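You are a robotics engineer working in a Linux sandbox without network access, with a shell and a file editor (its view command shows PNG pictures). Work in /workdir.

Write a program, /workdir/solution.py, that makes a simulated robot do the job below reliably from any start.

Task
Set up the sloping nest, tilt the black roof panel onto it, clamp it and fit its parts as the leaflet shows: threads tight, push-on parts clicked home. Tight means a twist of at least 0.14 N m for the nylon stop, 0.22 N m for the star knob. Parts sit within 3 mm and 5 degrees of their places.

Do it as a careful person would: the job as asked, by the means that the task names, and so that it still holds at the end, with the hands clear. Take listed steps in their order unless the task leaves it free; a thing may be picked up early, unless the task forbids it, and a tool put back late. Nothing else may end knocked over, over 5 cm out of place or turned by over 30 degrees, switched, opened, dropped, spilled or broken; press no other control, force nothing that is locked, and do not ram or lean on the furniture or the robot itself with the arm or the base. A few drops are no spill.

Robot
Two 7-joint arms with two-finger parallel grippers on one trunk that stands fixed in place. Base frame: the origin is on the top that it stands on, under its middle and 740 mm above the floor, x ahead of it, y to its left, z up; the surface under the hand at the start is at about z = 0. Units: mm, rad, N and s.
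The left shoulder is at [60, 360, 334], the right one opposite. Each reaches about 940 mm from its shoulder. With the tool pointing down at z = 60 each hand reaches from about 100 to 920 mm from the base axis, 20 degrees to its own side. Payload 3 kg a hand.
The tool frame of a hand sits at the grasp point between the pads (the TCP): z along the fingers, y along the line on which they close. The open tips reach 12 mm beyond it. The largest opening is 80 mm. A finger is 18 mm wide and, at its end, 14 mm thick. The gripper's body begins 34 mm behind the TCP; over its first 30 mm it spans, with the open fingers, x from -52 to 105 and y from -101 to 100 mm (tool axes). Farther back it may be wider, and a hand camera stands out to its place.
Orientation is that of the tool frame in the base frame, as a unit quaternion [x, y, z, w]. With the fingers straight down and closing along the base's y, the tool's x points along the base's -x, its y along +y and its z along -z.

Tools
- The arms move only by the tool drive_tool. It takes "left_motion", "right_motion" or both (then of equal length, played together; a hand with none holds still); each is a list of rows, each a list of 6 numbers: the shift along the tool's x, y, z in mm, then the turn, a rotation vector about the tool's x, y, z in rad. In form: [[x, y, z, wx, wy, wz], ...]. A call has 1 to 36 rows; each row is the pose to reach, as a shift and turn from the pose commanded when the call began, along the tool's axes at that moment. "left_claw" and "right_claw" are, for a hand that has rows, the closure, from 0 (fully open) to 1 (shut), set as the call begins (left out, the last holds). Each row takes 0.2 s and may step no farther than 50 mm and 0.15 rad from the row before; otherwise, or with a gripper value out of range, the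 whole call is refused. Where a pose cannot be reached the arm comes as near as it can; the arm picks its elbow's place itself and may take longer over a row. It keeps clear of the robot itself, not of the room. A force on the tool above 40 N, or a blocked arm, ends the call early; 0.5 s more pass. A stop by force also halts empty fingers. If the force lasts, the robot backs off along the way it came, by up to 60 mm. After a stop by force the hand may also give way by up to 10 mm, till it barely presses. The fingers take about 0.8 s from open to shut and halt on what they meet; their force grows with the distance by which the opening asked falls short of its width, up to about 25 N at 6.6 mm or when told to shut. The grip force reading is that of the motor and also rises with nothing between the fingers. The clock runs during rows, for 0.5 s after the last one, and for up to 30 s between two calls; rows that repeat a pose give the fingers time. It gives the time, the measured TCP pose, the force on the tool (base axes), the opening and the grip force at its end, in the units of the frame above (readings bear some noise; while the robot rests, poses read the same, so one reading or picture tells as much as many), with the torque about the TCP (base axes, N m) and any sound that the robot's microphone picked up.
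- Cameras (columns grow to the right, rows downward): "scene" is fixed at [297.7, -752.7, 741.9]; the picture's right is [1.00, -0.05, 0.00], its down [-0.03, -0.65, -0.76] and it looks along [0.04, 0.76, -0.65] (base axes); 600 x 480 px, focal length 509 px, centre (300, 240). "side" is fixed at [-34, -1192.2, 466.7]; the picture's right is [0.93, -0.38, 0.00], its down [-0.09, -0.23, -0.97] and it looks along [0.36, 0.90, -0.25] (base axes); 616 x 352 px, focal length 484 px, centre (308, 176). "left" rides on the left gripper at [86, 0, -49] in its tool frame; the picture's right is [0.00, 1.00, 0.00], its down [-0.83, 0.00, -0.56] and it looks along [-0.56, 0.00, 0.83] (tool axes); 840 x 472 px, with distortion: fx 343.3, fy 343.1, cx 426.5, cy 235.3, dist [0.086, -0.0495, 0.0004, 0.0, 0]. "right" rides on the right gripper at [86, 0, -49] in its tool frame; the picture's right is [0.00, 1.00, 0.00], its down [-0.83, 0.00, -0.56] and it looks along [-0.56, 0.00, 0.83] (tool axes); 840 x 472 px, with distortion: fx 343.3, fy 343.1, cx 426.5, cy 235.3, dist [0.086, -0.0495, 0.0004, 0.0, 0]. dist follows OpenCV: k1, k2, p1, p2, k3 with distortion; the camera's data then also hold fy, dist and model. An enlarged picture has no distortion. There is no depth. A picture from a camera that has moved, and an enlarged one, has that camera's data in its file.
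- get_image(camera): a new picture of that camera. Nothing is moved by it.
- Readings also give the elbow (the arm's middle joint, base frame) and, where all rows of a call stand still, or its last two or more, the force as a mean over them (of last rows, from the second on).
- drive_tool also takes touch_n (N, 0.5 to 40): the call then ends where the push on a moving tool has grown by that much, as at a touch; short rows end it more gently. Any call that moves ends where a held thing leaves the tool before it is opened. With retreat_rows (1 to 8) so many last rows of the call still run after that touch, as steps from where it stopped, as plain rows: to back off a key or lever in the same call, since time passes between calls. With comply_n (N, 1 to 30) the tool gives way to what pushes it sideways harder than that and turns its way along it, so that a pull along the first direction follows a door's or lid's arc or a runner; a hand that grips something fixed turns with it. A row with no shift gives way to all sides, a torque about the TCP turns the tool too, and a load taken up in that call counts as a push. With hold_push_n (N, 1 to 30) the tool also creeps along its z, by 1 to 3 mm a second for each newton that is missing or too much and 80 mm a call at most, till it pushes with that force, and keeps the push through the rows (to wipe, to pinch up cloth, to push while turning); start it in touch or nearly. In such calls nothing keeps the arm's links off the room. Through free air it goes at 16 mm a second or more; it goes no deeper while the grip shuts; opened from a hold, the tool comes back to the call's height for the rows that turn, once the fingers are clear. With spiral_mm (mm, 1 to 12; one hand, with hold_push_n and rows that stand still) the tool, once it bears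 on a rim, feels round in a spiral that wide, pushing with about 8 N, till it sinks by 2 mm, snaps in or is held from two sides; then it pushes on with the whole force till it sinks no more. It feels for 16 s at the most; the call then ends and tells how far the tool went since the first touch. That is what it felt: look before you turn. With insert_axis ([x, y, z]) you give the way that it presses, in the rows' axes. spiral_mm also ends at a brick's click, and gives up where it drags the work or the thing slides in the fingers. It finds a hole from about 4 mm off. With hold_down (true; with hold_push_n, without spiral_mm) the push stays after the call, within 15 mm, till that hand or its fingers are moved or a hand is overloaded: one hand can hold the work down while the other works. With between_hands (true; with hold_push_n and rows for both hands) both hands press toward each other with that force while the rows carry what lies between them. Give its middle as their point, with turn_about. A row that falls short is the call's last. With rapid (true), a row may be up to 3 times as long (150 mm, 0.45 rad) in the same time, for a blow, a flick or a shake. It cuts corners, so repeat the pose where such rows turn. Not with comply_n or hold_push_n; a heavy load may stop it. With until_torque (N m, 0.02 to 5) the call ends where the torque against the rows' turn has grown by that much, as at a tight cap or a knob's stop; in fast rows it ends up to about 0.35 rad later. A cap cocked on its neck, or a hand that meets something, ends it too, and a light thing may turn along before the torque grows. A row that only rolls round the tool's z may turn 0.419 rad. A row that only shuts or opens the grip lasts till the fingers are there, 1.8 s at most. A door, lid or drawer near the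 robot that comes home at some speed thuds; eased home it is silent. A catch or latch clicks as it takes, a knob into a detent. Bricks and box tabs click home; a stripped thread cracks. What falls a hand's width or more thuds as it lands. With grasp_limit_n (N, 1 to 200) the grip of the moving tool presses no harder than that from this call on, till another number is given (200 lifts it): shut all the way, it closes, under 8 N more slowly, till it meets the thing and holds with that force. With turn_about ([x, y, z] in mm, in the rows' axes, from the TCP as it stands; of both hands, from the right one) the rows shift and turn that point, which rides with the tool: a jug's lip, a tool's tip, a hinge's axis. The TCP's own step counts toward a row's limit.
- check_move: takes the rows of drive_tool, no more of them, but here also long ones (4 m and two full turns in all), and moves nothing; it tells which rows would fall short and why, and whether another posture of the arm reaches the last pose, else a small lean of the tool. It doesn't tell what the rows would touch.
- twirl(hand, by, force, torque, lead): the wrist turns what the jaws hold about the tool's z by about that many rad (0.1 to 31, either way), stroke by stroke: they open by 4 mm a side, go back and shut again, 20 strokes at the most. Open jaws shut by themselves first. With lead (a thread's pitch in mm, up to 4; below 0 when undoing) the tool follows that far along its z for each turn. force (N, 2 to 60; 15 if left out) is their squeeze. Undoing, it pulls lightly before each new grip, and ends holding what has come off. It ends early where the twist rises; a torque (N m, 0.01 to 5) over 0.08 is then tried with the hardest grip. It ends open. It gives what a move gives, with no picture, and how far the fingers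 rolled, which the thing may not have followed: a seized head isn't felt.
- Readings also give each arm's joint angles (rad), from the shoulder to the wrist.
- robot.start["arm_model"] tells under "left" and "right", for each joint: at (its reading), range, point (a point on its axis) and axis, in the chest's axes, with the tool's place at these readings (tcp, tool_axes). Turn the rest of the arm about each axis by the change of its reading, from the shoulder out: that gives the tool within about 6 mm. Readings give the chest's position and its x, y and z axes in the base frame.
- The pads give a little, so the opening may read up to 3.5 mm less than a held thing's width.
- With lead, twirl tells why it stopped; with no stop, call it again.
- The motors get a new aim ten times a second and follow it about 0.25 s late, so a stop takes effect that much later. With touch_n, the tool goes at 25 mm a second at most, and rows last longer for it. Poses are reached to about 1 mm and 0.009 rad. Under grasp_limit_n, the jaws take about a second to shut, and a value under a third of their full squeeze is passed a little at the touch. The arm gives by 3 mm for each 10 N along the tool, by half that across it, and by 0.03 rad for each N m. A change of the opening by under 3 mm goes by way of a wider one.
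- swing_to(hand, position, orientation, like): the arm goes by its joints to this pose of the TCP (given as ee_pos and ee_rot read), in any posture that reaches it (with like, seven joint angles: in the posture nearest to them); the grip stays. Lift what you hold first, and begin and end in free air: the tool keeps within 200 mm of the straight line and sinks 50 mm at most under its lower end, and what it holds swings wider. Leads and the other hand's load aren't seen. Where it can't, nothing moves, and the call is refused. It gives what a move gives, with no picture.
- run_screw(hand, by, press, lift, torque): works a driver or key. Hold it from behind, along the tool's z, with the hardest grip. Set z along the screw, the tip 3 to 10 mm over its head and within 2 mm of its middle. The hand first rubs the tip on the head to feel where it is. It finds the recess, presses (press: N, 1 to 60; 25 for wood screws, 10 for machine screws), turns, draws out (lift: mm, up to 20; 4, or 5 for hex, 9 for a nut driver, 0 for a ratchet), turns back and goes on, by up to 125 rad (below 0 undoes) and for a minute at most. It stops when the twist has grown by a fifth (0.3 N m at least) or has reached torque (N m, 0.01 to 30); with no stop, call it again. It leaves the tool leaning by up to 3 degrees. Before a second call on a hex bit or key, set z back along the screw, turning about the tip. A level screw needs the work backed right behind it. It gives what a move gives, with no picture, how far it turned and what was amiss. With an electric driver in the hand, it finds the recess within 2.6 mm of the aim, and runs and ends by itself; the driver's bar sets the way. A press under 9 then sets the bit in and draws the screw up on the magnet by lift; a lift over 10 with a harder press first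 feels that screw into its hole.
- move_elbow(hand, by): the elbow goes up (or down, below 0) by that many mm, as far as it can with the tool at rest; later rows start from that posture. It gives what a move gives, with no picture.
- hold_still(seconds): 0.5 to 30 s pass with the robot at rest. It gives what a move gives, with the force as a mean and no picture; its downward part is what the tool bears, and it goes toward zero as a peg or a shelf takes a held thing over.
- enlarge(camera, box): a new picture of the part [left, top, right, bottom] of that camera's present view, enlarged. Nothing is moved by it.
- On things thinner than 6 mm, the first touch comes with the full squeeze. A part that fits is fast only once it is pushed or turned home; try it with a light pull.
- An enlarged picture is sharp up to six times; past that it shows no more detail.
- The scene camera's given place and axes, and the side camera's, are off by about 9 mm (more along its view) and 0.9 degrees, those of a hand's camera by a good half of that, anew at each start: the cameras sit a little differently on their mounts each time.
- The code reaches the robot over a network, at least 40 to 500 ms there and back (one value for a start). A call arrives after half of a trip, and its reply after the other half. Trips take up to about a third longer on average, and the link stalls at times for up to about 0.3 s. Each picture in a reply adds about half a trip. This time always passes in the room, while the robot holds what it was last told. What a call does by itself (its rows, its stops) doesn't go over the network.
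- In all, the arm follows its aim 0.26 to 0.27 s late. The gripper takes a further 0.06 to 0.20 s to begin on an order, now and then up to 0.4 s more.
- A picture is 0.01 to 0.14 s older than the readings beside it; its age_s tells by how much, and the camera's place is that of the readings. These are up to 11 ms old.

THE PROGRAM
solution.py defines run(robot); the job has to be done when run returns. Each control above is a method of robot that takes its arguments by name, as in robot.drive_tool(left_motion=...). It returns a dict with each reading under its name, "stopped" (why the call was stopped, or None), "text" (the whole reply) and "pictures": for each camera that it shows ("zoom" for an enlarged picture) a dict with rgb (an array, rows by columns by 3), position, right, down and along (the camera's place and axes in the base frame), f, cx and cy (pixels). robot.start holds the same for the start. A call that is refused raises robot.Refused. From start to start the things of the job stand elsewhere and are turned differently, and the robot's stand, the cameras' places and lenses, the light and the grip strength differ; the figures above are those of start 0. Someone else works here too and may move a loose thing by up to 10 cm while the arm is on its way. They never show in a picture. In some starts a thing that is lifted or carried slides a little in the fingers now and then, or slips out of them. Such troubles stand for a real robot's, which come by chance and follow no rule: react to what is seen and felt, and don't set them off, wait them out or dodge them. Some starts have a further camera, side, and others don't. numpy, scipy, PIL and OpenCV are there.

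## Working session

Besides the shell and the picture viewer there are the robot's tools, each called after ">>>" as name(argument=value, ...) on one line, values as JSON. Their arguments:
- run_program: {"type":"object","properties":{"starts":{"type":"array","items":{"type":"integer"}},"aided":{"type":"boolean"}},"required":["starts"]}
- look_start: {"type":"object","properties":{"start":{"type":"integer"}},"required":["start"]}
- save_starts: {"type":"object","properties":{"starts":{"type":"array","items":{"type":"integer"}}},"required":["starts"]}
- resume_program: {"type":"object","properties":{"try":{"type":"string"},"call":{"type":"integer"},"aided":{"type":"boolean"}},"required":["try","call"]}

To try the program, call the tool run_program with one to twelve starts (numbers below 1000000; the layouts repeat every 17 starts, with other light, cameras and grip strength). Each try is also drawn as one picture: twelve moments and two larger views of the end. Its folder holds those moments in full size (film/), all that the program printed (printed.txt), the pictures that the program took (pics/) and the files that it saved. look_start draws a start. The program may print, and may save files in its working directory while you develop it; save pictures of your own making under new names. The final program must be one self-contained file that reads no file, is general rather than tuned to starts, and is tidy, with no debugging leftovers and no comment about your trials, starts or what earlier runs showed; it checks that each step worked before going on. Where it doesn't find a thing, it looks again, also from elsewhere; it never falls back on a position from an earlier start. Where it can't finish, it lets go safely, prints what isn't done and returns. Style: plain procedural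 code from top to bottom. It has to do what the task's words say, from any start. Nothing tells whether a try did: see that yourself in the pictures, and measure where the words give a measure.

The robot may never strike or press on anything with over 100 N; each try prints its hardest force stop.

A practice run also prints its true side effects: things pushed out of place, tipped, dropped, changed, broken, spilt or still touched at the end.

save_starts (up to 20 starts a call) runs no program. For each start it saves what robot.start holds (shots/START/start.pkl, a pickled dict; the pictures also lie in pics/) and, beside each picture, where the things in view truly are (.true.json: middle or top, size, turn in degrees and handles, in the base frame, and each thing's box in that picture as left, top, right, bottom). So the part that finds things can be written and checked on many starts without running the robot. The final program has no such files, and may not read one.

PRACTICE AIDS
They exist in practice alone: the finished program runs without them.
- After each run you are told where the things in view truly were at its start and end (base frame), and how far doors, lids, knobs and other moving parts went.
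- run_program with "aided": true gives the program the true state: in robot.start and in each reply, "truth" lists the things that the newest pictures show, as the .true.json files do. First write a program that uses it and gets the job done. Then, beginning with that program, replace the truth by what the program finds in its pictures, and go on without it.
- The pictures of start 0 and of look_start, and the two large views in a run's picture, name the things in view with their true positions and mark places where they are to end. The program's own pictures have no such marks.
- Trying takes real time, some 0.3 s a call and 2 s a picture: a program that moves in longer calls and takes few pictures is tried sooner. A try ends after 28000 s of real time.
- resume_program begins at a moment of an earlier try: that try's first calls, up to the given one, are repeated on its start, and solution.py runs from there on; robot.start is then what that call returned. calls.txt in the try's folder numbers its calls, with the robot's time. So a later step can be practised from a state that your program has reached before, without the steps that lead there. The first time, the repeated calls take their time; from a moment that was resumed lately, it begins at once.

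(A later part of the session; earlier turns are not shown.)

```bash
cd /workdir && sed -n 1,520p solution.py
```

```text
"""Builds the sunroof module in the order of its leaflet.

Everything is located by fitting its known shape to the edges in the hand cameras' pictures.
Poses are 4 x 4 matrices in the base frame; lengths are in mm and angles in degrees unless noted.
"""
from itertools import product

import cv2
import numpy as np
from numpy.linalg import inv, norm
from scipy.optimize import least_squares
from scipy.spatial import KDTree
from scipy.spatial.transform import Rotation

HANDS = ("left", "right")
job = {}  # the robot, its newest readings and what is known about the bench


# ---------------------------------------------------------------- poses

def unit(v):
    return v / np.maximum(norm(v, axis=-1, keepdims=True), 1e-9)


def frame(axes, origin):
    pose = np.eye(4)
    pose[:3, :3], pose[:3, 3] = axes, origin
    return pose


def shift(x, y, z):
    return frame(np.eye(3), (x, y, z))


def turn(axis, degrees):
    return frame(Rotation.from_euler(axis, degrees, degrees=True).as_matrix(), 0)


def from_row(row):
    """The pose for a shift and a rotation vector (rad)."""
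    return frame(Rotation.from_rotvec(row[3:]).as_matrix(), row[:3])


def to_row(pose):
    return np.r_[pose[:3, 3], Rotation.from_matrix(pose[:3, :3]).as_rotvec()]


def moved(pose, points):
    return np.asarray(points, float) @ pose[:3, :3].T + pose[:3, 3]


def apart(a, b):
    """Distance and angle between two poses."""
    row = to_row(inv(a) @ b)
    return norm(row[:3]), np.degrees(norm(row[3:]))


def lean(a, b):
    """Angle between the z axes of two poses."""
    return np.degrees(np.arccos(np.clip(a[:3, 2] @ b[:3, 2], -1, 1)))


DOWN = turn("y", 180)


# ---------------------------------------------------------------- shapes

def solid(rings, spacing=3.0, foot=True, weight=1.0):
    """A convex body through stacked anticlockwise rings: samples on its edges, and its faces."""
    rings = np.array(rings, float)
    onward = np.roll(rings, -1, 1)
    walls = unit(np.cross(onward[:-1] - rings[:-1], rings[1:] - rings[:-1]))
    lid = np.tile(unit(rings[-1].mean(0) - rings[0].mean(0)), (1, rings.shape[1], 1))
    faces = np.concatenate([-lid, walls, lid])
    first = 0 if foot else 1
    tails = np.concatenate([rings[first:], rings[:-1]]).reshape(-1, 3)
    edges = np.concatenate([onward[first:], rings[1:]]).reshape(-1, 3) - tails
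    face_a = np.concatenate([faces[first:-1], walls]).reshape(-1, 3)
    face_b = np.concatenate([faces[first + 1:], np.roll(walls, 1, 1)]).reshape(-1, 3)
    length = norm(edges, axis=1)
    count = np.ceil(length / spacing).astype(int)
    i = np.repeat(np.arange(len(tails)), count)
    share = np.concatenate([(np.arange(n) + 0.5) / n for n in count])[:, None]
    normals = np.concatenate([walls.reshape(-1, 3), -lid[0, :1], lid[0, :1]])
    anchors = np.concatenate([rings[:-1].reshape(-1, 3), rings[0, :1], rings[-1, :1]])
    return dict(point=tails[i] + share * edges[i], way=unit(edges)[i], face_a=face_a[i], face_b=face_b[i],
                weight=weight * (length / count / spacing)[i], corners=rings.reshape(-1, 3),
                normals=normals, offsets=(normals * anchors).sum(1))


def block(x0, x1, y0, y1, z0, z1, **options):
    (x0, x1), (y0, y1) = sorted((x0, x1)), sorted((y0, y1))
    return solid([[(x0, y0, z), (x1, y0, z), (x1, y1, z), (x0, y1, z)] for z in (z0, z1)], **options)


def lathe(profile, x=0, y=0, sides=24, lobes=0.0, pose=np.eye(4), **options):
    """A turned body from (radius, height) pairs; lobes makes it a six-pointed star."""
    a = np.arange(sides) * 2 * np.pi / sides
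    wave = lobes * np.cos(6 * a)
    return solid([moved(pose, np.c_[x + (r + wave) * np.cos(a), y + (r + wave) * np.sin(a), np.full(sides, z)])
                  for r, z in profile], **options)


def circle(radius, z, x=0, y=0):
    """The rim of a hole or inlay, in an upper face or, at z = 0, in the underside."""
    return lathe([(radius, z), (radius, z + 0.1)], x, y, foot=False, pose=np.eye(4) if z else DOWN)


def pin(x, y, radius, z0, z1):
    return lathe([(radius, z0), (radius, z1 - 1.2), (radius - 1, z1)], x, y, 12, foot=False, weight=0.4)


def shape(*solids):
    whole = {key: np.concatenate([s[key] for s in solids]) for key in ("point", "way", "face_a", "face_b", "weight")}
    whole["sharp"] = (whole["face_a"] * whole["face_b"]).sum(1) < 0.8
    whole["cloud"] = whole["point"][np.unique(np.round(whole["point"] / 4), axis=0, return_index=True)[1]]
    whole["middle"] = (whole["point"].min(0) + whole["point"].max(0)) / 2
    whole["size"] = norm(whole["cloud"] - whole["middle"], axis=1).max()
    whole["inner"] = 0.7 * whole["cloud"] + 0.3 * whole["middle"]
    whole["solids"] = solids
    return whole


def outside(body, points):
    """How far points are outside a convex body; below 0 inside it."""
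    return (points @ body["normals"].T - body["offsets"]).max(1)


def nest_shape():
    """x runs up the slope, y to the left and z off the plate, from midway between the pad pins."""
    solids = [block(-133.8, 124.6, -204, 204, -10, 0, spacing=8, foot=False),
              block(-128.2, -111.8, -42.7, 42.7, 0, 0.3, foot=False)]
    for s in (-1, 1):
        for x in (-60, 60):
            solids += [lathe([(11.8, 0), (11.8, 5.3)], x, s * 110, 6, foot=False), pin(x, s * 110, 4, 5.3, 16)]
        solids += [lathe([(12, 0), (12, 5.2)], -117.7, s * 70), pin(-117.7, s * 70, 4, 5.2, 15.5),
                   block(-13.7, 13.7, s * 162, s * 202.6, 0, 35.1),
                   pin(0, s * 176, 4, 35.1, 60.1), pin(0, s * 194, 2.5, 35.1, 43.7)]
    return shape(*solids)


def panel_shape():
    """Axes as the panel lies on the nest, from the middle of its underside."""
    solids = [block(-105, 105, -160, 160, 0, 4, spacing=8, weight=0),
              block(-89.4, -74.7, -30.4, 30.4, 4, 4.4, foot=False), block(-52, -14, -30, 30, 4, 6, foot=False),
              block(22, 72, -56, 58, 4, 6, foot=False), pin(47, 36, 5, 6, 16.6), pin(47, 16, 2.5, 6, 13.4)]
    for s in (-1, 1):
        solids += [block(-105, 105, s * 152.3, s * 160, 0, 6, spacing=8),
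                   block(s * 97.3, s * 105, -152.3, 152.3, 0, 6, spacing=8),
                   block(-90, 90, s * 98.2, s * 100.2, 4, 21, spacing=6, foot=False, weight=0.5),
                   block(-90, 90, s * 119.8, s * 121.8, 4, 21, spacing=6, foot=False, weight=0.5),
                   block(-19, 72, s * 91, s * 95, 4, 9, weight=0),
                   lathe([(9, 4), (9, 6)], -72, s * 66, foot=False),
                   pin(-72, s * 66, 4, 6, 16), pin(-74, s * 110, 3, 6, 16), pin(-33, s * 17, 3, 6, 15)]
    return shape(*solids)


NEST = nest_shape()
NEST_RISE = shift(0, 0, 112.4) @ turn("y", -30)  # from the nest's footprint to its plate
PANEL = panel_shape()
PANEL_LINES = shape(*[block(-x, x, y0, y1, z - 0.1, z, spacing=20, foot=False)  # its outline and rails
                      for x, y0, y1, z in ((105, -160, 160, 6), (90, 98, 122, 21), (90, -122, -98, 21))])
PANEL_SKIN = np.array(list(product((-95, 0, 95), (-145, -80, 80, 145), [4])))  # where nothing covers its black
PANEL_PLACE = shift(-0.4, 0, 27.6)
BEARER_HEIGHT = 35
BEARERS = shape(*[block(-75, 75, y - 13, y + 13, -BEARER_HEIGHT, 0, spacing=6) for y in (-86, 86)])  # under the panel

# From the nest's footprint: the bench, the wall, uprights and sign behind it, the leaflet's stand and the nest's foot.
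BENCH = block(-2000, 2000, -2000, 2000, -500, 0, spacing=4000)
WALL = block(412, 900, -2000, 2000, 0, 2000, spacing=4000)
UPRIGHTS = shape(*[block(368, 412, s * 603, s * 648, 0, 700, spacing=10) for s in (-1, 1)])
SIGN = block(345, 412, -650, 650, 400, 610, spacing=12)
LEAFLET = solid([[(x, y, z) for x, z in ((165, 0), (165, 112), (357, 418), (600, 418), (600, 0))]
                 for y in (-235, 235)], spacing=12)
NEST_FOOT = shape(block(-108, 122, -190, 190, 0, 12, spacing=6), block(90, 100, -165, 165, 0, 150, spacing=6))

# The foot of the robot's post, and the columns of its two arms.
POST = shape(lathe([(48, 0), (48, 40)], spacing=6), block(-60, 60, -28, 28, 88, 112, spacing=6))
TRUNK = [*POST["solids"], *[block(-95, 85, y - 95, y + 95, 0, 25, spacing=20) for y in (-360, 360)],
         *[lathe([(72, 0), (58, 400)], 60, y, 12, spacing=20) for y in (-360, 360)]]

# Balls (x, y, z, radius) round the post and the columns, which the robot will not enter.
KEPT_FREE = np.array([(4 - 0.31 * z, 0, z, 52 if z < 700 else 120) for z in range(0, 1300, 50)]
                     + [(60, y, z, r) for y in (-360, 360) for z, r in ((30, 99), (85, 99), (135, 99), (230, 72))])
SELF_MARGIN = 14  # how near the robot lets its moving links come to each other

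# Tool frame: the gripper's body, wrist and its nose, counterweight, camera and camera boom as x, y and z ranges.
HAND_BODY = [(-20, 20, -102, 102, -108, -34), (-44, 44, -30, 30, -165, -104), (-27, 27, -88, 88, -158, -104),
             (-54, -20, -20, 20, -92, -50), (66, 105, -17, 17, -94, -56), (20, 70, -8, 8, -104, -74)]

ROUND = range(0, 360, 15)
PITCH = 1.25  # of the studs' threads
BENCH_COLOUR = (-52, 25, 0.08, 0.3, 0)

# A part's origin is where its underside meets its place; the fingers close along its x.
#   colour: hue and its spread, least and most saturation (against the nest's grey), least lightness
#   grip: the y at which the fingers hold it, and the heights that they may choose from, best first
#   alike: the turns about z that leave it the same
#   entry: how far above its place it first meets anything
#   snaps, torque: whether it clicks home, and the twist (N m) that tightens its thread
#   propped: how it can come to rest on two edges instead of on a face
KINDS = {
    "rest pad": dict(
        shape=shape(lathe([(14, 0), (14, 20), (12.2, 22)]), circle(4.6, 0)),
        colour=(-26, 11, 0.35, 3, 0), grip=(0, (16, 24)), alike=ROUND, entry=11, snaps=True),
    "nylon stop": dict(
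        shape=shape(lathe([(12, 0), (12, 48.8), (9.2, 52)]), circle(4.6, 0)),
        colour=(-55, 70, 0.02, 0.24, 0.85), grip=(0, (26, 38, 51)), alike=ROUND, entry=11, torque=0.2),
    "clamp bar": dict(
        shape=shape(block(-11, 11, -20, 26, 0, 14), block(-11, 11, -28, -20, 0, 14), circle(4.8, 14),
                    circle(3.3, 14, y=18), circle(5.4, 0), circle(3.9, 0, y=18)),
        colour=(-84, 14, 0.3, 3, 0), grip=(-1, (15, 19)), alike=(0,), entry=26),
    "star knob": dict(
        shape=shape(lathe([(9.2, 0), (9.2, 17)]), circle(6, 29.2), circle(4.6, 0),
                    lathe([(15.9, 17), (15.9, 27.6), (14.4, 29.1)], sides=48, lobes=-1.5)),
        colour=(-3, 12, 0.3, 3, 0), grip=(0, (25, 31)), alike=range(0, 360, 60), entry=12, torque=0.3,
        propped=(turn("y", 69), turn("zy", (30, 64)))),
    "rail buffer": dict(
        shape=shape(lathe([(8, 0), (8, 32), (6, 34)]), circle(3.6, 0)),
        colour=(-144, 25, 0.3, 3, 0), grip=(0, (30, 36)), alike=ROUND, entry=16, snaps=True),
    "rail slider": dict(
        shape=shape(block(-8, 8, -22, 22, 0, 14.2), block(-6, 6, -11.6, 11.6, 14.2, 36, foot=False)),
        colour=(-55, 70, 0.02, 0.24, 0.85), grip=(0, (31, 38)), alike=(0, 180), entry=16,
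        propped=(turn("x", 114),)),
    "drain spout": dict(
        shape=shape(lathe([(9.5, 0), (9.5, 16)]), lathe([(6.2, 16), (6.2, 21)]), lathe([(7.5, 21), (6.1, 27)]),
                    lathe([(7.5, 27), (5.9, 34)]), circle(4.2, 34), circle(4.6, 0)),
        colour=(125, 35, 0.15, 3, 0), grip=(0, (15.5, 20.5)), alike=ROUND, entry=11, snaps=True),
    "motor": dict(
        shape=shape(block(-22, 22, -28, 20, 0, 27.8), lathe([(15.3, 27.8), (15.3, 32.2)]),
                    lathe([(16, 28), (16, 82), (14, 84)], pose=shift(0, 0, 16) @ turn("x", 90), foot=False),
                    lathe([(6, 84), (6, 88)], pose=shift(0, 0, 16) @ turn("x", 90), foot=False),
                    circle(5.6, 0), circle(3.4, 0, y=-20)),
        colour=(0, 180, 0, 0.13, 0), grip=(-16, (17, 27)), alike=(0,), entry=12, snaps=True),
    "control box": dict(
        shape=shape(block(-17, 17, -28, 28, 0, 22), circle(3.6, 0, y=-17), circle(3.6, 0, y=17),
                    *[block(-13, 13, y - 1, y + 1, 22, 22.6, foot=False, weight=0.3) for y in range(-21, 22, 6)]),
        colour=(-58, 35, 0.08, 0.35, 0), grip=(0, (16, 24)), alike=(0, 180), entry=10, snaps=True),
}

# The leaflet's steps on the nest and on the panel: each part with its place there.
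NEST_STEPS = ([("rest pad", shift(x, y, 5.8)) for x in (60, -60) for y in (110, -110)]
              + [("nylon stop", shift(-117.7, y, 5.8)) for y in (70, -70)])
CLAMP_STEPS = ([("clamp bar", turn("z", side) @ shift(0, 176, 35.1)) for side in (0, 180)]
               + [("star knob", shift(0, y, 49.1)) for y in (176, -176)])
PANEL_STEPS = ([("rail buffer", shift(-74, y, 6)) for y in (110, -110)]
               + [("rail slider", shift(-43.4, y, 6) @ turn("z", 90)) for y in (110, -110)]
               + [("drain spout", shift(-72, y, 6)) for y in (66, -66)]
               + [("motor", shift(47, 36, 6)), ("control box", shift(-33, 0, 6))])


# ---------------------------------------------------------------- the arms

def ask(name, **arguments):
    """Runs one of the robot's controls and counts the snaps and pops of push-on parts that were heard meanwhile."""
    reply = getattr(job["robot"], name)(**arguments)
    for line, sound in product(reply["text"].splitlines(), job["heard"]):
        job["heard"][sound] += line.count(sound) if line.startswith("heard") else 0
    return reply


def command(name, **arguments):
    """Runs a control that moves the robot, and keeps its readings."""
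    job["readings"] = ask(name, **arguments)
    return job["readings"]


def tool(hand):
    readings = job["readings"]
    return frame(Rotation.from_quat(readings[hand + "_ee_rot"]).as_matrix(), readings[hand + "_ee_pos"])


def joints(hand):
    return np.array(job["readings"][hand + "_joint angles"])


def opening(hand):
    return job["readings"][hand + "_width"]


def other(hand):
    return HANDS[hand == "left"]


def read_arm(start, hand):
    model, chest = start["arm_model"][hand], np.array(start["chest position"])
    axes = Rotation.from_matrix(np.transpose(model["tool_axes"])).as_matrix()
    return dict(at=np.array(model["at"]), low=np.array(model["range"])[:, 0], high=np.array(model["range"])[:, 1],
                point=chest + model["point"], axis=unit(np.array(model["axis"])),
                tool=frame(axes, chest + model["tcp"]))


def forward(hand, postures):
    """Tool poses, and a point and the axis of every joint, for rows of joint angles."""
    arm = job["arm"][hand]
    postures = np.atleast_2d(postures)
    chain = np.tile(np.eye(4), (len(postures), 1, 1))
    link, points, axes = chain.copy(), [], []
    for point, axis, angles in zip(arm["point"], arm["axis"], (postures - arm["at"]).T):
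        points.append(chain[:, :3, :3] @ point + chain[:, :3, 3])
        axes.append(chain[:, :3, :3] @ axis)
        link[:, :3, :3] = Rotation.from_rotvec(np.outer(angles, axis)).as_matrix()
        link[:, :3, 3] = point - link[:, :3, :3] @ point
        chain = chain @ link
    return chain @ arm["tool"], np.stack(points, 1), np.stack(axes, 1)


def solve(hand, goals, seeds):
    """Joint angles for tool poses, and how far (rad) each posture is from a limit; -1 if out of reach."""
    low, high = job["arm"][hand]["low"], job["arm"][hand]["high"]
    goals, seeds, postures = np.array(goals), np.array(seeds, float), np.array(seeds, float)
    for pull in [0.15] * 30 + [0] * 10:
        poses, points, axes = forward(hand, postures)
        twist = Rotation.from_matrix(goals[:, :3, :3] @ poses[:, :3, :3].transpose(0, 2, 1)).as_rotvec()
        error = np.c_[(goals - poses)[:, :3, 3] / 300, twist]
        effect = np.concatenate([np.cross(axes, poses[:, None, :3, 3] - points) / 300, axes], 2)
        jacobian = effect.transpose(0, 2, 1)
        off_middle = (2 * postures - low - high) / (high - low)
        wish = -pull * (off_middle ** 5 * (1, 1, 1, 1, 1, 1, 0) + (postures - seeds) * (0, 0, 1, 0, 0, 0, 0))[..., None]
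        change = effect @ inv(jacobian @ effect + 0.002 * np.eye(6)) @ (error[..., None] - jacobian @ wish) + wish
        postures += change[..., 0] / np.maximum(1, np.abs(change).max(1) / 0.4)
        postures[:, :6] = np.clip(postures[:, :6], low[:6], high[:6])
        postures[:, 6] -= 2 * np.pi * np.round((postures[:, 6] - (low[6] + high[6]) / 2) / (2 * np.pi))
    slack = np.minimum(postures - low, high - postures)
    slack[:, 3] = np.minimum(slack[:, 3], postures[:, 3] - 0.55)  # the elbow is straight before its limit
    return postures, np.where(norm(error, axis=1) < 0.004, slack.min(1), -1)


def postures_for(hand, goals, manner=(0, 0)):
    """Postures for tool poses and their slack; manner gives the twist (rad) of the upper arm and of the forearm."""
    arm, goals = job["arm"][hand], np.array(goals)
    towards = goals[:, :3, 3] - arm["point"][0]
    shoulder, elbow, wrist = (0.5, 2.7, 0) if abs(manner[1]) > 2 else (0, 2.1, 1.2)
    seeds = np.tile([0, shoulder, manner[0], elbow, manner[1], wrist, 0], (len(goals), 1))
    seeds[:, 0] = np.arctan2(towards[:, 1], towards[:, 0]) * arm["axis"][0, 2] - manner[0]
    return solve(hand, goals, seeds)


def parked(hand, wrists):
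    """Resting postures with the forearm out to the side and the shoulder's narrow face to the other wrist."""
    arm = job["arm"][hand]
    towards = np.atleast_2d(wrists)[:, :2] - arm["point"][0, :2]
    facing = np.clip(np.arctan2(towards[:, 1], towards[:, 0]) * arm["axis"][0, 2], -1.1, 1.1)
    facing[norm(towards, axis=1) > 300] = 0.5
    return [0.15, -0.5, -1.4, 1.9, 0, 1.0, -0.8] + np.outer(facing, (1, 0, -1, 0, 0, 0, 0))


# ---------------------------------------------------------------- keeping clear

def wrist_of(poses):
    return poses[..., :3, 3] - 215 * poses[..., :3, 2]


def arm_balls(hand, postures):
    """Balls that cover an arm's moving links: centres and radii. The first six are the shoulder and upper arm."""
    poses, points, axes = forward(hand, postures)
    shoulder, elbow, wrist = points[:, 1], points[:, 3], points[:, 5]
    balls = [(shoulder + s * axes[:, 1], 58) for s in (-75, 0, 75)]
    balls += [(shoulder + t * (points[:, 2] - shoulder), 60) for t in (0.3, 0.55, 0.8)]
    balls += [(elbow + s * axes[:, 3], 60) for s in (-50, 50)]
    forearm, bulge = unit(wrist - elbow), axes[:, 5] * job["arm"][hand]["axis"][0, 2]
    balls += [(wrist - along * forearm, 62) for along in (300, 230, 160)]
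    balls += [(wrist - along * forearm + s * bulge, 50) for along, s in ((80, 70), (0, 80), (0, 40), (0, 0))]
    balls += [(wrist_of(poses) + ahead * poses[:, :3, 2], 46) for ahead in (0, 35, 70)]
    return np.stack([centre for centre, _ in balls], 1), np.array([radius for _, radius in balls])


def finger_boxes(width):
    sections = ((9, 0, 14, -6, 12), (10, 8, 20, -15, -6), (11, 9, 26, -34, -15))
    return [(-x, x, *sorted((s * (width / 2 + y0), s * (width / 2 + y1))), z0, z1)
            for x, y0, y1, z0, z1 in sections for s in (-1, 1)]


def surroundings(ignored=None):
    """What a hand has to keep off: a cloud of points, and the large bodies with their poses."""
    footprint = job["nest"] @ inv(NEST_RISE)
    slabs = [(NEST["solids"][0], job["nest"])] + [(slab, footprint) for slab in (BENCH, WALL, SIGN, LEAFLET)]
    clouds = [POST["cloud"], moved(job["nest"], NEST["cloud"]),
              *[moved(footprint, body["point"]) for body in (NEST_FOOT, LEAFLET, UPRIGHTS, SIGN)]]
    if job["panel"] is not None:
        clouds.append(moved(job["bearers"], BEARERS["cloud"]))
        if ignored is not PANEL:
            slabs.append((PANEL["solids"][0], job["panel"]))
            clouds.append(moved(job["panel"], PANEL["cloud"]))
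    clouds += [moved(part["pose"], KINDS[part["kind"]]["shape"]["cloud"])
               for part in job["loose"] + job["fitted"] if part is not ignored]
    return np.concatenate(clouds), [(slab, inv(pose)) for slab, pose in slabs]


def box_gaps(boxes, points):
    """Distances from boxes, given as x, y and z ranges, to points; below 0 inside them."""
    boxes = np.array(boxes, float)[:, None]
    beyond = np.maximum(boxes[..., 0::2] - points, points - boxes[..., 1::2])
    return norm(np.maximum(beyond, 0), axis=2) + np.minimum(beyond.max(2), 0)


def gaps_around(boxes, pose, around):
    """The gaps from some boxes, given in the axes of a pose, to the surroundings."""
    (cloud, slabs), boxes = around, np.array(boxes, float)
    corners = moved(pose, boxes[:, [(x, y, z) for x in (0, 1) for y in (2, 3) for z in (4, 5)]].reshape(-1, 3))
    points = moved(inv(pose), cloud)
    gaps = box_gaps(boxes, points[(np.abs(points - (25, 0, -55)) < (110, 125, 125)).all(1)]).min(1, initial=99)
    for slab, into_slab in slabs:
        gaps = np.minimum(gaps, outside(slab, moved(into_slab, corners)).reshape(-1, 8).min(1))
    return gaps


def hand_gap(pose, width, around, tips=1.0):
    """The least gap from a hand to the surroundings; gaps at the fingertips count tips times."""
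    boxes = finger_boxes(width) + HAND_BODY
    gaps = gaps_around(boxes, pose, around)
    to_trunk = box_gaps(boxes, moved(inv(pose), KEPT_FREE[:, :3])) - KEPT_FREE[:, 3]
    return min(tips * gaps[:2].min(), gaps[2:].min(), to_trunk.min())


def arm_gaps(hand, postures, others, around):
    """For each posture, the least gap from the arm to the robot and the surroundings, and from its hand to the arms."""
    centres, radii = arm_balls(hand, postures)
    links = np.broadcast_to(arm_balls(other(hand), others)[0], centres.shape)
    rest = np.concatenate([links, np.tile(KEPT_FREE[:, :3], (len(centres), 1, 1))], 1)
    rest_radii = np.r_[radii + SELF_MARGIN, KEPT_FREE[:, 3]]
    gaps = (norm(centres[:, 6:, None] - rest[:, None], axis=3) - radii[6:, None] - rest_radii).min((1, 2))
    (cloud, slabs), outer = around, centres[:, 6:].reshape(-1, 3)
    free = [outside(slab, moved(into_slab, outer)) for slab, into_slab in slabs]
    free.append(KDTree(cloud, balanced_tree=False).query(outer, distance_upper_bound=120)[0] - 12)
    gaps = np.minimum(gaps, (np.min(free, 0).reshape(len(centres), -1) - radii[6:]).min(1))
    for i, pose in enumerate(forward(hand, postures)[0]):
        arms = moved(inv(pose), np.concatenate([centres[i, :6], links[i]]))
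        to_arms = box_gaps(finger_boxes(60) + HAND_BODY, arms) - np.r_[radii[:6], radii] - SELF_MARGIN
        gaps[i] = min(gaps[i], to_arms.min())
    return gaps


def clearance(hand, postures, around, load=None):
    """For each posture of an arm, the least gap to anything; a load is a box and its pose in the tool's frame."""
    poses = forward(hand, postures)[0]
    gaps = [arm_gaps(hand, postures, joints(other(hand)), around),
            [hand_gap(pose, opening(hand), around) for pose in poses]]
    if load is not None:
        gaps.append([gaps_around([load[0]], pose @ load[1], around)[0] for pose in poses])
    return np.min(gaps, 0)


def bump_gaps(hand, postures):
    """For each place where a wrist was when its arm bumped into something, how near some postures come to it."""
    return np.array([norm(wrist_of(forward(hand, postures)[0]) - bump, axis=1).min() for bump in job["bumps"]])


def raised(hand, posture, height):
    """A posture with the tool at least at some height, and at a comfortable distance from the shoulder."""
    pose, shoulder = forward(hand, posture)[0][0], job["arm"][hand]["point"][0]
    out = (pose[:3, 3] - shoulder) * (1, 1, 0)
    goal = shift(*unit(out)[:2] * (np.clip(norm(out), 350, 680) - norm(out)), max(0, height - pose[2, 3])) @ pose
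    return np.r_[solve(hand, [goal], [posture])[0][0, :6], posture[6]]


def plan_route(hand, goal, load):
    """Postures, if any, that lead an arm to a goal clear of everything; it grows a tree of routes from either end."""
    arm, ends, around = job["arm"][hand], np.array([joints(hand), goal]), surroundings()
    tight = np.minimum(clearance(hand, ends, around, load), 40)
    above = np.array([raised(hand, end, 250 if load else 300) for end in ends])
    ceiling = forward(hand, above)[0][:, 2, 3].max() + 80

    def clear(a, b):
        """Near a cramped end less room will do, and a load stays low; a long search gets less strict about both."""
        passed = np.linspace(a, b, int(np.abs(a - b).max() / 0.04) + 3)
        too_high = load and forward(hand, passed)[0][:, 2, 3].max() > ceiling + attempt
        if too_high or (bump_gaps(hand, passed) < np.minimum(0.8 * bump_gaps(hand, ends), 120)).any():
            return False
        away = np.abs(passed[:, None] - ends)[..., :6].max(2)
        wanted = np.minimum(22, (tight - 0.3 * np.abs(tight) - 1 + away * 9000 / (150 + attempt)).min(1))
        return all((clearance(hand, passed[some], around, load) >= wanted[some]).all()
                   for some in (slice(1, None, 5), slice(None)))

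    def nearest(routes, posture):
        return min(routes, key=lambda route: norm((route[-1] - posture) * (1, 1, 1, 1, 0.6, 0.6, 0.4)))

    trees = [[[ends[0]]], [[ends[1]]]]
    for attempt in range(600):
        side = attempt % 2
        aim = above[side] if attempt else ends[0]
        if attempt > 2:
            aim = job["dice"].dirichlet([0.4] * 4) @ np.r_[ends, above]
            aim += job["dice"].normal(size=7) * job["dice"].uniform(0.1, 0.9) * min(1, attempt / 100)
        route = nearest(trees[side], aim)
        step = np.clip(aim, arm["low"] + 0.06, arm["high"] - 0.06) - route[-1]
        route = route + [route[-1] + step / max(1, np.abs(step).max() / (0.4 if attempt > 2 else 2))]
        if clear(*route[-2:]):
            trees[side].append(route)
            onward = nearest(trees[1 - side], route[-1])
            if clear(route[-1], onward[-1]):
                stops, path = [ends[0]], (onward + route[::-1] if side else route + onward[::-1])[1:]
                while path:
                    far = next(i for i in reversed(range(len(path))) if i == 0 or clear(stops[-1], path[i]))
                    stops, path = stops + [path[far]], path[far + 1:]
                return stops[1:]
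    return []


# ---------------------------------------------------------------- moving

def rows_through(hand, path):
    return {hand + "_motion": [to_row(inv(tool(hand)) @ pose).tolist() for pose in path]}


def line_to(hand, goal, pace, grasp=np.eye(4)):
    """Tool poses, about pace mm apart, that take the tool or the thing in its grasp straight to a goal."""
    start = tool(hand) @ inv(grasp)
    row = to_row(inv(start) @ goal)
    count = int(np.clip(np.ceil(max(norm(row[:3]), 330 * norm(row[3:])) / pace), 1, 36))
    return [start @ from_row(row * (i + 1) / count) @ grasp for i in range(count)]


def drive(hand, goal, pace=30, grasp=np.eye(4), **options):
    """Drives the tool or the thing in its grasp straight to a pose; tells whether nothing stopped it."""
    return not command("drive_tool", **rows_through(hand, line_to(hand, goal, pace, grasp)), **options)["stopped"]


def can_reach(hand, goal):
    return "fall short" not in ask("check_move", **rows_through(hand, line_to(hand, goal, 15)))["text"]
```

```bash
cd /workdir && sed -n 521,1000p solution.py
```

```text
def reach(hand, goal, within=0.9, pace=20, **options):
    """Drives to a pose and trims off what error is left; tells whether the tool got there."""
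    for _ in range(4):
        distance, angle = apart(tool(hand), goal)
        if (distance < within and angle < max(0.6, within / 2)) or not drive(hand, goal, pace, **options):
            break
    return apart(tool(hand), goal)[0] < within + 1.5


def stay(hand, rows=1, **options):
    return command("drive_tool", **{hand + "_motion": [[0.0] * 6] * rows}, **options)


def set_fingers(hand, width):
    """Opens or shuts the fingers; a jolt halts them, so the order is then given again."""
    job["shut"][hand] = width == 0
    for _ in range(3):
        if not stay(hand, **{hand + "_claw": float(np.clip(1 - width / 80, 0, 1))})["stopped"]:
            break


def lower(hand):
    """Lowers a hand until what it holds rests on something."""
    drive(hand, shift(0, 0, -tool(hand)[2, 3]) @ tool(hand), 5, touch_n=4)


def tool_at(hand, posture):
    """Whether the tool is where a posture puts it."""
    return np.less(apart(tool(hand), forward(hand, posture)[0][0]), (10, 3)).all()


def swing_once(hand, posture):
    """Moves an arm a short way to a posture, by rows if it cannot swing; tells whether it got there."""
    goal = forward(hand, posture)[0][0]
    try:
        command("swing_to", hand=hand, position=goal[:3, 3].tolist(), like=posture.tolist(),
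                orientation=Rotation.from_matrix(goal[:3, :3]).as_quat().tolist())
    except job["robot"].Refused:
        count = int(np.abs(posture - joints(hand)).sum() / 0.055) + 2
        path = forward(hand, np.linspace(joints(hand), posture, count))[0]
        for first in range(1, count, 36):
            if (apart(tool(hand), path[first - 1])[0] > 8
                    or command("drive_tool", **rows_through(hand, path[first:first + 36]))["stopped"]):
                break
    return tool_at(hand, posture) and np.abs(joints(hand) - posture).max() < 0.4


def swing(hand, posture):
    """Moves an arm evenly in all joints to a posture, in legs that hardly bulge or sag; tells whether it got there."""
    start = joints(hand)
    passed = forward(hand, np.linspace(start, posture, 9))[0][:, :3, 3]
    bulge = norm(passed - np.linspace(passed[0], passed[-1], 9), axis=1).max()
    sag = passed[[0, -1], 2].min() - passed[:, 2].min()
    legs = 1 + int(max(np.abs(posture - start)[:6].max() / 1.3, np.sqrt(bulge / 130), np.sqrt(sag / 25)))
    stops = np.linspace(start, posture, legs + 1)
    for before, stop in zip(stops, stops[1:]):
        if not swing_once(hand, stop):
            if any(bump in job["readings"]["text"] for bump in ("was blocked", "passed its limit")):
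                job["bumps"].append(wrist_of(tool(hand)))
                swing_once(hand, before)
            return False
    return True


def holding(hand):
    """Whether a hand holds something; a grip that has gone slack is shut again first."""
    if job["shut"].get(hand) and job["readings"][hand + "_grip_force"] < 8:
        set_fingers(hand, 0)
    return opening(hand) > 6 and job["readings"][hand + "_grip_force"] >= 8


def travel(hand, posture, load=None):
    """Takes an arm to a posture, clear of everything; tells whether the tool got there, and with its load."""
    for _ in range(4):
        for stop in plan_route(hand, posture, load):
            if not swing(hand, stop) or (load and not holding(hand)):
                break
        if load and not holding(hand):
            return False
        if tool_at(hand, posture):
            return True
        drive(hand, shift(0, 0, 30) @ tool(hand) @ shift(0, 0, -20), 8, touch_n=10)
    return False


def make_room(hand, pose):
    """Parks the other arm, its shoulder turned out of the way of this hand at a pose as far as this arm lets it."""
    idle = other(hand)
    posture = parked(idle, wrist_of(pose))[0]
    if np.abs(joints(idle) - posture).max() > 0.12:
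        travel(idle, posture)
    if apart(tool(idle), forward(idle, posture)[0][0])[0] > 300:
        raise RuntimeError(f"the {idle} arm could not be moved aside")


def effort(hand, point):
    """How far a point is from a hand and from its shoulder, for choosing between the hands."""
    return 0.3 * norm(tool(hand)[:3, 3] - point) + max(450, norm((job["arm"][hand]["point"][0] - point)[:2]))


# ---------------------------------------------------------------- fitting shapes to pictures

def camera_pose(picture):
    axes = np.c_[picture["right"], picture["down"], picture["along"]]
    return frame(Rotation.from_matrix(axes).as_matrix(), picture["position"])


def photograph(hand, around=None):
    """An undistorted picture from a hand, wide or around some points, with the camera's corrected pose as "eye"."""
    lens = job["lens"][hand]
    full = np.array(lens["size"])
    size, centre = 0.86 * full, (full[0] / 2, 0)
    if around is not None:
        pixels = project(dict(lens, eye=tool(hand) @ job["mount"][hand] @ job["mount_error"][hand]), around)
        size = full * np.clip(((np.ptp(pixels, axis=0) + 90) / full).max(), 0.5, 1)
        centre = (pixels.min(0) + pixels.max(0)) / 2
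    corner = np.clip(centre - size / 2, 0, full - size)
    box = [int(value) for value in (*corner, *(corner + size))]
    picture = dict(ask("enlarge", camera=hand, box=box)["pictures"]["zoom"])
    picture.update(hand=hand, tool=tool(hand), width=opening(hand), given=camera_pose(picture),
                   eye=camera_pose(picture) @ job["mount_error"][hand])
    return develop(picture)


def develop(picture):
    picture["tone"] = 100 * np.log(cv2.GaussianBlur(picture["rgb"].astype(np.float32), (0, 0), 0.8) + 60)
    picture["fingers"] = [block(*box, spacing=50) for box in finger_boxes(picture["width"])]
    picture["floor"] = max(1.2, 4 * np.median(norm(picture["tone"][:, 2:] - picture["tone"][:, :-2], axis=2) / 2))
    return picture


def project(picture, points):
    seen = moved(inv(picture["eye"]), points)
    return picture["f"] * seen[..., :2] / np.maximum(seen[..., 2:], 1) + (picture["cx"] - 0.5, picture["cy"] - 0.5)


def in_frame(picture, pixels, margin=3):
    height, width = picture["rgb"].shape[:2]
    return ((pixels > margin) & (pixels < (width - 1 - margin, height - 1 - margin))).all(-1)


def sample(picture, layer, points):
    """What a layer of a picture holds where points appear in it."""
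    u, v = np.clip(np.round(project(picture, points)), 0, np.subtract(layer.shape[1::-1], 1)).astype(int).T
    return layer[v, u]


def behind(points, eye, solids, pose, grow):
    """Which points the solids at a pose, grown by some mm, hide from an eye."""
    points, eye = moved(inv(pose), points), moved(inv(pose), eye)
    hidden = np.zeros(len(points), bool)
    for body in solids:
        here = points @ body["normals"].T - body["offsets"] - grow
        there = body["normals"] @ eye - body["offsets"] - grow
        crossing = here / np.where(here == there, 1e-9, here - there)
        enters = np.where(here >= there, crossing, 0).max(1, initial=0)
        hidden |= enters < np.where(here < there, crossing, 1).min(1, initial=1)
    return hidden


def visible_edges(picture, form, pose, screens=()):
    """Edge samples of a shape that a picture should show: indices, pixels and normals in the picture."""
    eye = picture["eye"][:3, 3]
    sight = moved(inv(pose), eye) - form["point"]
    front_a, front_b = (sight * form["face_a"]).sum(1) > 0, (sight * form["face_b"]).sum(1) > 0
    points = moved(pose, form["point"])
    i = np.flatnonzero(((front_a != front_b) | (form["sharp"] & front_a)) & (form["weight"] > 0)
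                       & in_frame(picture, project(picture, points)))
    for screen in [(form["solids"], pose, -0.05), (picture["fingers"], picture["tool"], 1.0), *screens]:
        i = i[~behind(points[i], eye, *screen)]
    pixels = project(picture, points[i])
    along = unit(project(picture, moved(pose, form["point"][i] + 0.1 * form["way"][i])) - pixels)
    return i, pixels, along[:, ::-1] * (1, -1)


def edge_offsets(picture, pixels, normals, span):
    """Where the picture has sharp edges across each sample, in pixels along its normal; 1000 fills the gaps."""
    steps = np.arange(-span - 5, span + 6)
    spots, along = pixels[:, None] + steps[:, None] * normals[:, None], normals[:, None, ::-1] * (1, -1)
    left, centre, right = (cv2.remap(picture["tone"], np.float32(spots + aside * along), None, cv2.INTER_CUBIC,
                                     borderMode=cv2.BORDER_REPLICATE) for aside in (-1.5, 0, 1.5))
    profile = (left + centre + right) / 3
    slope = norm(profile[:, 2:] - profile[:, :-2], axis=2) / 2
    before, at, after = slope[:, 3:-5], slope[:, 4:-4], slope[:, 5:-3]
    peak = ((at >= before) & (at > after) & (at > picture["floor"]) & (at > 0.2 * at.max(1, keepdims=True))
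            & (cv2.morphologyEx(slope, cv2.MORPH_TOPHAT, np.ones((1, 7)))[:, 4:-4] > 0.4 * picture["floor"])
            & (norm(right - left, axis=2)[:, 5:-5] / 3 < 0.55 * at))
    return np.where(peak, steps[5:-5] + 0.5 * (before - after) / np.minimum(before - 2 * at + after, -1e-6), 1000)


def refine(form, pose, pictures, freedom, axes=None, spans=(6, 4, 3), screens=()):
    """Pulls a shape's edges onto those in the pictures; gives its pose and the share of edges found.

    freedom: how far it may plausibly shift (mm) and turn (degrees) along the axes of the pose "axes".
    """
    scale = np.r_[freedom[:3], np.radians(freedom[3:])]
    axes = (pose if axes is None else axes)[:3, :3]
    total, support = np.zeros(6), 0.0
    for span in spans:
        views = []
        for picture in pictures:
            i, pixels, normals = visible_edges(picture, form, pose, screens)
            if len(i) > 12:
                coarse = max(1.0, picture["f"] / norm(moved(pose, form["middle"]) - picture["eye"][:3, 3]) / 2.5)
                offsets = edge_offsets(picture, pixels, normals, int(span * coarse))
                views.append((picture, i, pixels, normals, offsets, coarse))
        if not views:
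            return pose, 0.0
        for _ in range(4):
            pivot = frame(axes, moved(pose, form["middle"]))
            misses, slopes, weights = [], [], []
            for picture, i, pixels, normals, offsets, coarse in views:
                points = moved(pose, form["point"][i])
                now = project(picture, points)
                miss = ((now - pixels) * normals).sum(1)[:, None] - offsets
                push = np.stack([((project(picture, points + 0.01 * axis) - now) * normals).sum(1) / 0.01
                                 for axis in axes.T], 1)
                misses.append(miss[np.arange(len(i)), np.abs(miss).argmin(1)] / coarse)
                slopes.append(np.c_[push, np.cross(moved(inv(pivot), points), push)] * scale / coarse)
                weights.append(form["weight"][i])
            miss, slope, weight = np.concatenate(misses), np.concatenate(slopes), np.concatenate(weights)
            support = weight[np.abs(miss) < 1].sum() / weight.sum()
            weighted = slope.T * weight / (1 + (miss / (0.28 * span)) ** 2) ** 2
            change = -np.linalg.solve(weighted @ slope + np.eye(6), weighted @ miss + total)
            total += change
            pose = pivot @ from_row(change * scale) @ inv(pivot) @ pose
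    return pose, support


def edge_maps(picture):
    """For eight directions, each pixel's distance to the nearest edge that runs that way."""
    if "edge_maps" not in picture:
        tone = picture["tone"]
        gx, gy = cv2.Sobel(tone, cv2.CV_32F, 1, 0) / 8, cv2.Sobel(tone, cv2.CV_32F, 0, 1) / 8
        edges = cv2.Canny((gx * 50).astype(np.int16), (gy * 50).astype(np.int16), 35 * picture["floor"],
                          70 * picture["floor"], L2gradient=True) > 0
        direction = np.arctan2(2 * (gx * gy).sum(2), (gx * gx - gy * gy).sum(2)) * 4 / np.pi
        picture["edge_maps"] = np.array([
            cv2.distanceTransform(np.uint8(~edges | (np.abs((direction - k + 4) % 8 - 4) > 0.9)), cv2.DIST_L2, 3)
            for k in range(8)])
    return picture["edge_maps"]


def likely_poses(form, poses, shifts, picture, blur, count, screens=(), least=0.0):
    """Tries poses under all shifts and gives the best few, with edges matched to within about blur mm."""
    maps, ranked = edge_maps(picture), []
    for pose in poses:
        i, _, normals = visible_edges(picture, form, pose, screens)
        if len(i) < 12:
            continue
        some = slice(None, None, 1 + len(i) // 200)
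        i, bins = i[some], np.round(np.arctan2(normals[some, 1], normals[some, 0]) * 8 / np.pi).astype(int) % 8
        pixels = project(picture, moved(pose, form["point"][i]) + shifts[:, None])
        inside = in_frame(picture, pixels)
        u, v = np.moveaxis(np.round(pixels * inside[..., None]).astype(int), -1, 0)
        spread = blur * picture["f"] / norm(moved(pose, form["middle"]) - picture["eye"][:3, 3])
        scores = (inside / (1 + (np.minimum(maps[bins, v, u], 99) / spread) ** 2)) @ form["weight"][i]
        ranked.append((scores.max() / form["weight"][i].sum(), shift(*shifts[scores.argmax()]) @ pose))
    return [pose for score, pose in sorted(ranked, key=lambda entry: -entry[0])[:count] if score > least]


def grid(axis_a, reach_a, axis_b, reach_b, pitch):
    """Shifts that cover a rectangle."""
    a, b = np.meshgrid(np.arange(-reach_a, reach_a + 0.1, pitch), np.arange(-reach_b, reach_b + 0.1, pitch))
    return np.outer(a, axis_a) + np.outer(b, axis_b)


def best_fit(form, guesses, pictures, freedom, **options):
    fits = [refine(form, guess, pictures, freedom, **options) for guess in guesses]
    return max(fits, key=lambda fit: fit[1], default=(None, 0.0))


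# ---------------------------------------------------------------- finding the nest

def look(hand, eye, target, headings=(0, 40, -40, 90, -90)):
    """Takes a wide picture of a point from a place, with the first heading that the arm can manage."""
    goals = []
    along = unit(np.subtract(target, eye))
    for heading in headings:
        right = turn("z", heading)[:3, 1]
        right = unit(right - along * (right @ along))
        goals.append(frame(np.c_[right, np.cross(along, right), along], eye) @ inv(job["mount"][hand]))
    postures, slack = postures_for(hand, goals)
    for posture in postures[slack > 0.08]:
        if job["nest"] is None:
            arrived = swing(hand, posture)
        else:
            make_room(hand, forward(hand, posture)[0][0])
            arrived = clearance(hand, [posture], surroundings())[0] > 25 and travel(hand, posture)
        if arrived:
            set_fingers(hand, 80)
            return photograph(hand)
    return None


def find_nest():
    """Draws both hands back and up, then searches the bench for the nest from above."""
    for hand in HANDS:
        side = np.sign(job["arm"][hand]["point"][0, 1])
        drive(hand, shift(400, tool(hand)[1, 3], 420) @ DOWN, 40)
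        drive(hand, shift(400, side * 560, 420) @ DOWN, 40)
    for hand, y in (("right", 100), ("left", 200), ("right", -120), ("left", 20)):
        waiting = joints(hand)
        picture = look(hand, (300, y, 540), (420, y, 100))
        if picture is not None:
            poses = [shift(420, y, 0) @ turn("z", heading) @ NEST_RISE for heading in range(-30, 31, 3)]
            guesses = likely_poses(NEST, poses, grid((1, 0, 0), 160, (0, 1, 0), 240, 8), picture, 5, 3)
            pose, support = best_fit(NEST, guesses, [picture], (20, 20, 8, 1, 1, 5), axes=np.eye(4),
                                     spans=(10, 6, 4, 3))
            if support > 0.55:
                job["nest"] = pose
                return
        swing(hand, waiting)
    raise RuntimeError("the nest was not found")


def solve_mounts(pictures, search):
    """Makes all views of the nest agree, looking for it up to search mm from where it is thought to be."""
    sightings = []
    for picture in pictures:
        poses = [shift(0, 0, z) @ job["nest"] for z in np.arange(-search, search + 1, 6)]
        guesses = likely_poses(NEST, poses, grid((1, 0, 0), search, (0, 1, 0), search, 3), picture, 2, 3)
        pose, support = best_fit(NEST, guesses, [picture], (20, 20, 20, 3, 3, 3), spans=(10, 6, 4, 3, 2))
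        if support > 0.6:
            sightings.append((picture, inv(picture["eye"]) @ pose))
    if any(sum(picture["hand"] == hand for picture, _ in sightings) < 3 for hand in HANDS):
        raise RuntimeError("the cameras did not show the nest well enough")

    def unpack(x):
        return {"left": from_row(x[:6]), "right": from_row(x[6:12])}, from_row(x[12:]) @ NEST_RISE

    def disagreement(x):
        errors, nest = unpack(x)
        rows = [to_row(inv(nest) @ picture["given"] @ errors[picture["hand"]] @ seen) for picture, seen in sightings]
        stands_on_bench = x[14:17] * (1, 400, 400)
        return np.r_[(np.array(rows) * (1, 1, 1, 200, 200, 200)).ravel(), stands_on_bench]

    start = np.r_[np.zeros(12), to_row(job["nest"] @ inv(NEST_RISE))]
    solution = least_squares(disagreement, start, x_scale="jac", loss="soft_l1", f_scale=0.4).x
    job["mount_error"], job["nest"] = unpack(solution)
    for picture in pictures:
        picture["eye"] = picture["given"] @ job["mount_error"][picture["hand"]]


def calibrate():
    """Views the nest from many sides, to locate it exactly and learn how each camera sits on its hand."""
    middle = job["nest"][:3, 3]
    views = [((-110, 0, 280), (0,)), ((-60, -150, 270), (75, 45, 20)),
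             ((10, 0, 310), (0, 30, -30)), ((-60, 150, 270), (-75, -45, -20)),
             ((-200, 0, 220), (0, 30, -30)), ((-70, 0, 300), (140, -140, 100, -100))]
    pictures = [look(hand, middle + offset, middle + (10, 0, 0), headings)
                for hand in reversed(HANDS) for offset, headings in views]
    pictures = [picture for picture in pictures if picture]
    for search in (36, 0):
        solve_mounts(pictures, search)
    plate = moved(job["nest"], grid((1, 0, 0), 60, (0, 1, 0), 60, 10))
    for hand in HANDS:
        greys = [sample(picture, picture["rgb"], plate) for picture in pictures if picture["hand"] == hand]
        job["grey"][hand] = np.median(np.concatenate(greys), 0)


def look_down(target, height=400, aside=(0, 0)):
    """A wide picture of a point from about above it, by the nearer hand that can take it."""
    for ahead in (0, 70, -70, 140, -140, 220):
        for hand in sorted(HANDS, key=lambda hand: effort(hand, target)):
            picture = look(hand, np.add(target, (ahead + aside[0], aside[1], height)), target)
            if picture:
                return picture
    return None


def nest_views():
    """Wide pictures of the nest from its left and from its right."""
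    pictures = [look_down(job["nest"][:3, 3], 310, (-120, y)) for y in (70, -70)]
    if not any(pictures):
        raise RuntimeError("no hand could get a view of the nest")
    return list(filter(None, pictures))


# ---------------------------------------------------------------- finding the parts

def middle_of(part):
    return moved(part["pose"], KINDS[part["kind"]]["shape"]["middle"])


def surfaces():
    """What parts may lie on, the uppermost first: each surface's pose, and half its length and width."""
    panel = [] if job["panel"] is None else [(job["panel"] @ shift(0, 0, 4), (105, 160))]
    return panel + [(job["nest"], (130, 204)), (shift(*job["nest"][:2, 3], 0), (440, 720))]


def ground(point):
    """The pose of the surface under a point."""
    for surface, extent in surfaces():
        *along, height = (point - surface[:3, 3]) @ surface[:3, :3]
        if height > 0 and (np.abs(along) < extent).all():
            break
    return surface


def large_screens():
    """The large bodies that may hide any place: solids, their pose and a margin."""
    screens = [(NEST["solids"][:1], job["nest"], -0.5), (TRUNK, np.eye(4), 0),
               ([LEAFLET, *NEST_FOOT["solids"]], job["nest"] @ inv(NEST_RISE), 0)]
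    if job["panel"] is not None:
        screens += [(PANEL["solids"][:1], job["panel"], -0.5), (BEARERS["solids"], job["bearers"], 2)]
    return screens


def screens_at(point, ignored=None):
    """The known things that may hide something at a point."""
    screens = [(NEST["solids"], job["nest"], -0.5)]
    if job["panel"] is not None:
        screens.append((PANEL["solids"], job["panel"], -0.5))
    screens += [(KINDS[part["kind"]]["shape"]["solids"], part["pose"], 0.5)
                for part in job["loose"] + job["fitted"] if part is not ignored]
    near = [([body for body in solids if norm(moved(pose, body["point"]) - point, axis=1).min() < 70], pose, grow)
            for solids, pose, grow in screens]
    return large_screens() + [screen for screen in near if screen[0]]


def in_sight(picture, points, screens):
    seen = in_frame(picture, project(picture, points))
    for screen in [(picture["fingers"], picture["tool"], 1.0), *screens]:
        seen[seen] = ~behind(points[seen], picture["eye"][:3, 3], *screen)
    return seen


def tinted(picture, colour):
    """Which pixels have a colour."""
    if "chroma" not in picture:
        level = np.log((cv2.GaussianBlur(picture["rgb"].astype(np.float32), (0, 0), 1.5) + 8)
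                       / (job["grey"][picture["hand"]] + 8))
        picture["chroma"] = level[..., 0] - level[..., 1] + 1j * (level[..., 2] - level[..., 1])
        picture["lightness"] = picture["rgb"][..., 1] / (cv2.medianBlur(picture["rgb"][..., 1].copy(), 151) + 1.0)
    if colour not in picture:
        hue, spread, least, most, lightness = colour
        off_hue = np.abs((np.angle(picture["chroma"], deg=True) - hue + 180) % 360 - 180)
        saturation = np.abs(picture["chroma"])
        picture[colour] = np.float32((off_hue <= spread) & (saturation >= least) & (saturation <= most)
                                     & (picture["lightness"] >= lightness))
    return picture[colour]


def share_tinted(pictures, colour, points, screens):
    """The share of some points that show in a colour, of those that are in sight."""
    tints = np.concatenate([sample(picture, tinted(picture, colour), points[in_sight(picture, points, screens)])
                            for picture in pictures])
    return tints.sum() / max(len(tints), 0.2 * len(points))


def fit_part(kind, guesses, pictures, freedom, axes, screens, tint=0.2):
    """A part's best pose near some guesses, and its match (0 to 1); tint is the share that must show its colour."""
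    form = KINDS[kind]["shape"]
    pose, support = best_fit(form, guesses, pictures, freedom, axes=axes, screens=screens)
    if support == 0:
        return pose, 0.0
    inner = moved(pose, form["inner"])
    return pose, support * min(1.0, share_tinted(pictures, KINDS[kind]["colour"], inner, screens) / tint)


def resting(kind, tip):
    """The pose of a part that is tipped in some way and touches a surface, with its middle over the origin."""
    form = KINDS[kind]["shape"]
    return shift(*-moved(tip, form["middle"])[:2], -moved(tip, form["point"])[:, 2].min()) @ tip


def attitudes(kind):
    """The ways a part can rest, upright first, each in all its headings."""
    alike, tips = KINDS[kind]["alike"], [np.eye(4), turn("x", 180), turn("y", 90), *KINDS[kind].get("propped", ())]
    if len(alike) <= 2:
        tips += [turn("y", -90), turn("x", 90), turn("x", -90)]
    return [[turn("z", heading) @ resting(kind, tip)
             for heading in range(0, 360 // len(alike) if abs(tip[2, 2]) > 0.99 else 360, 5 if kind == "motor" else 10)]
            for tip in tips]


def promising(kind, middles, picture, on_bench):
```

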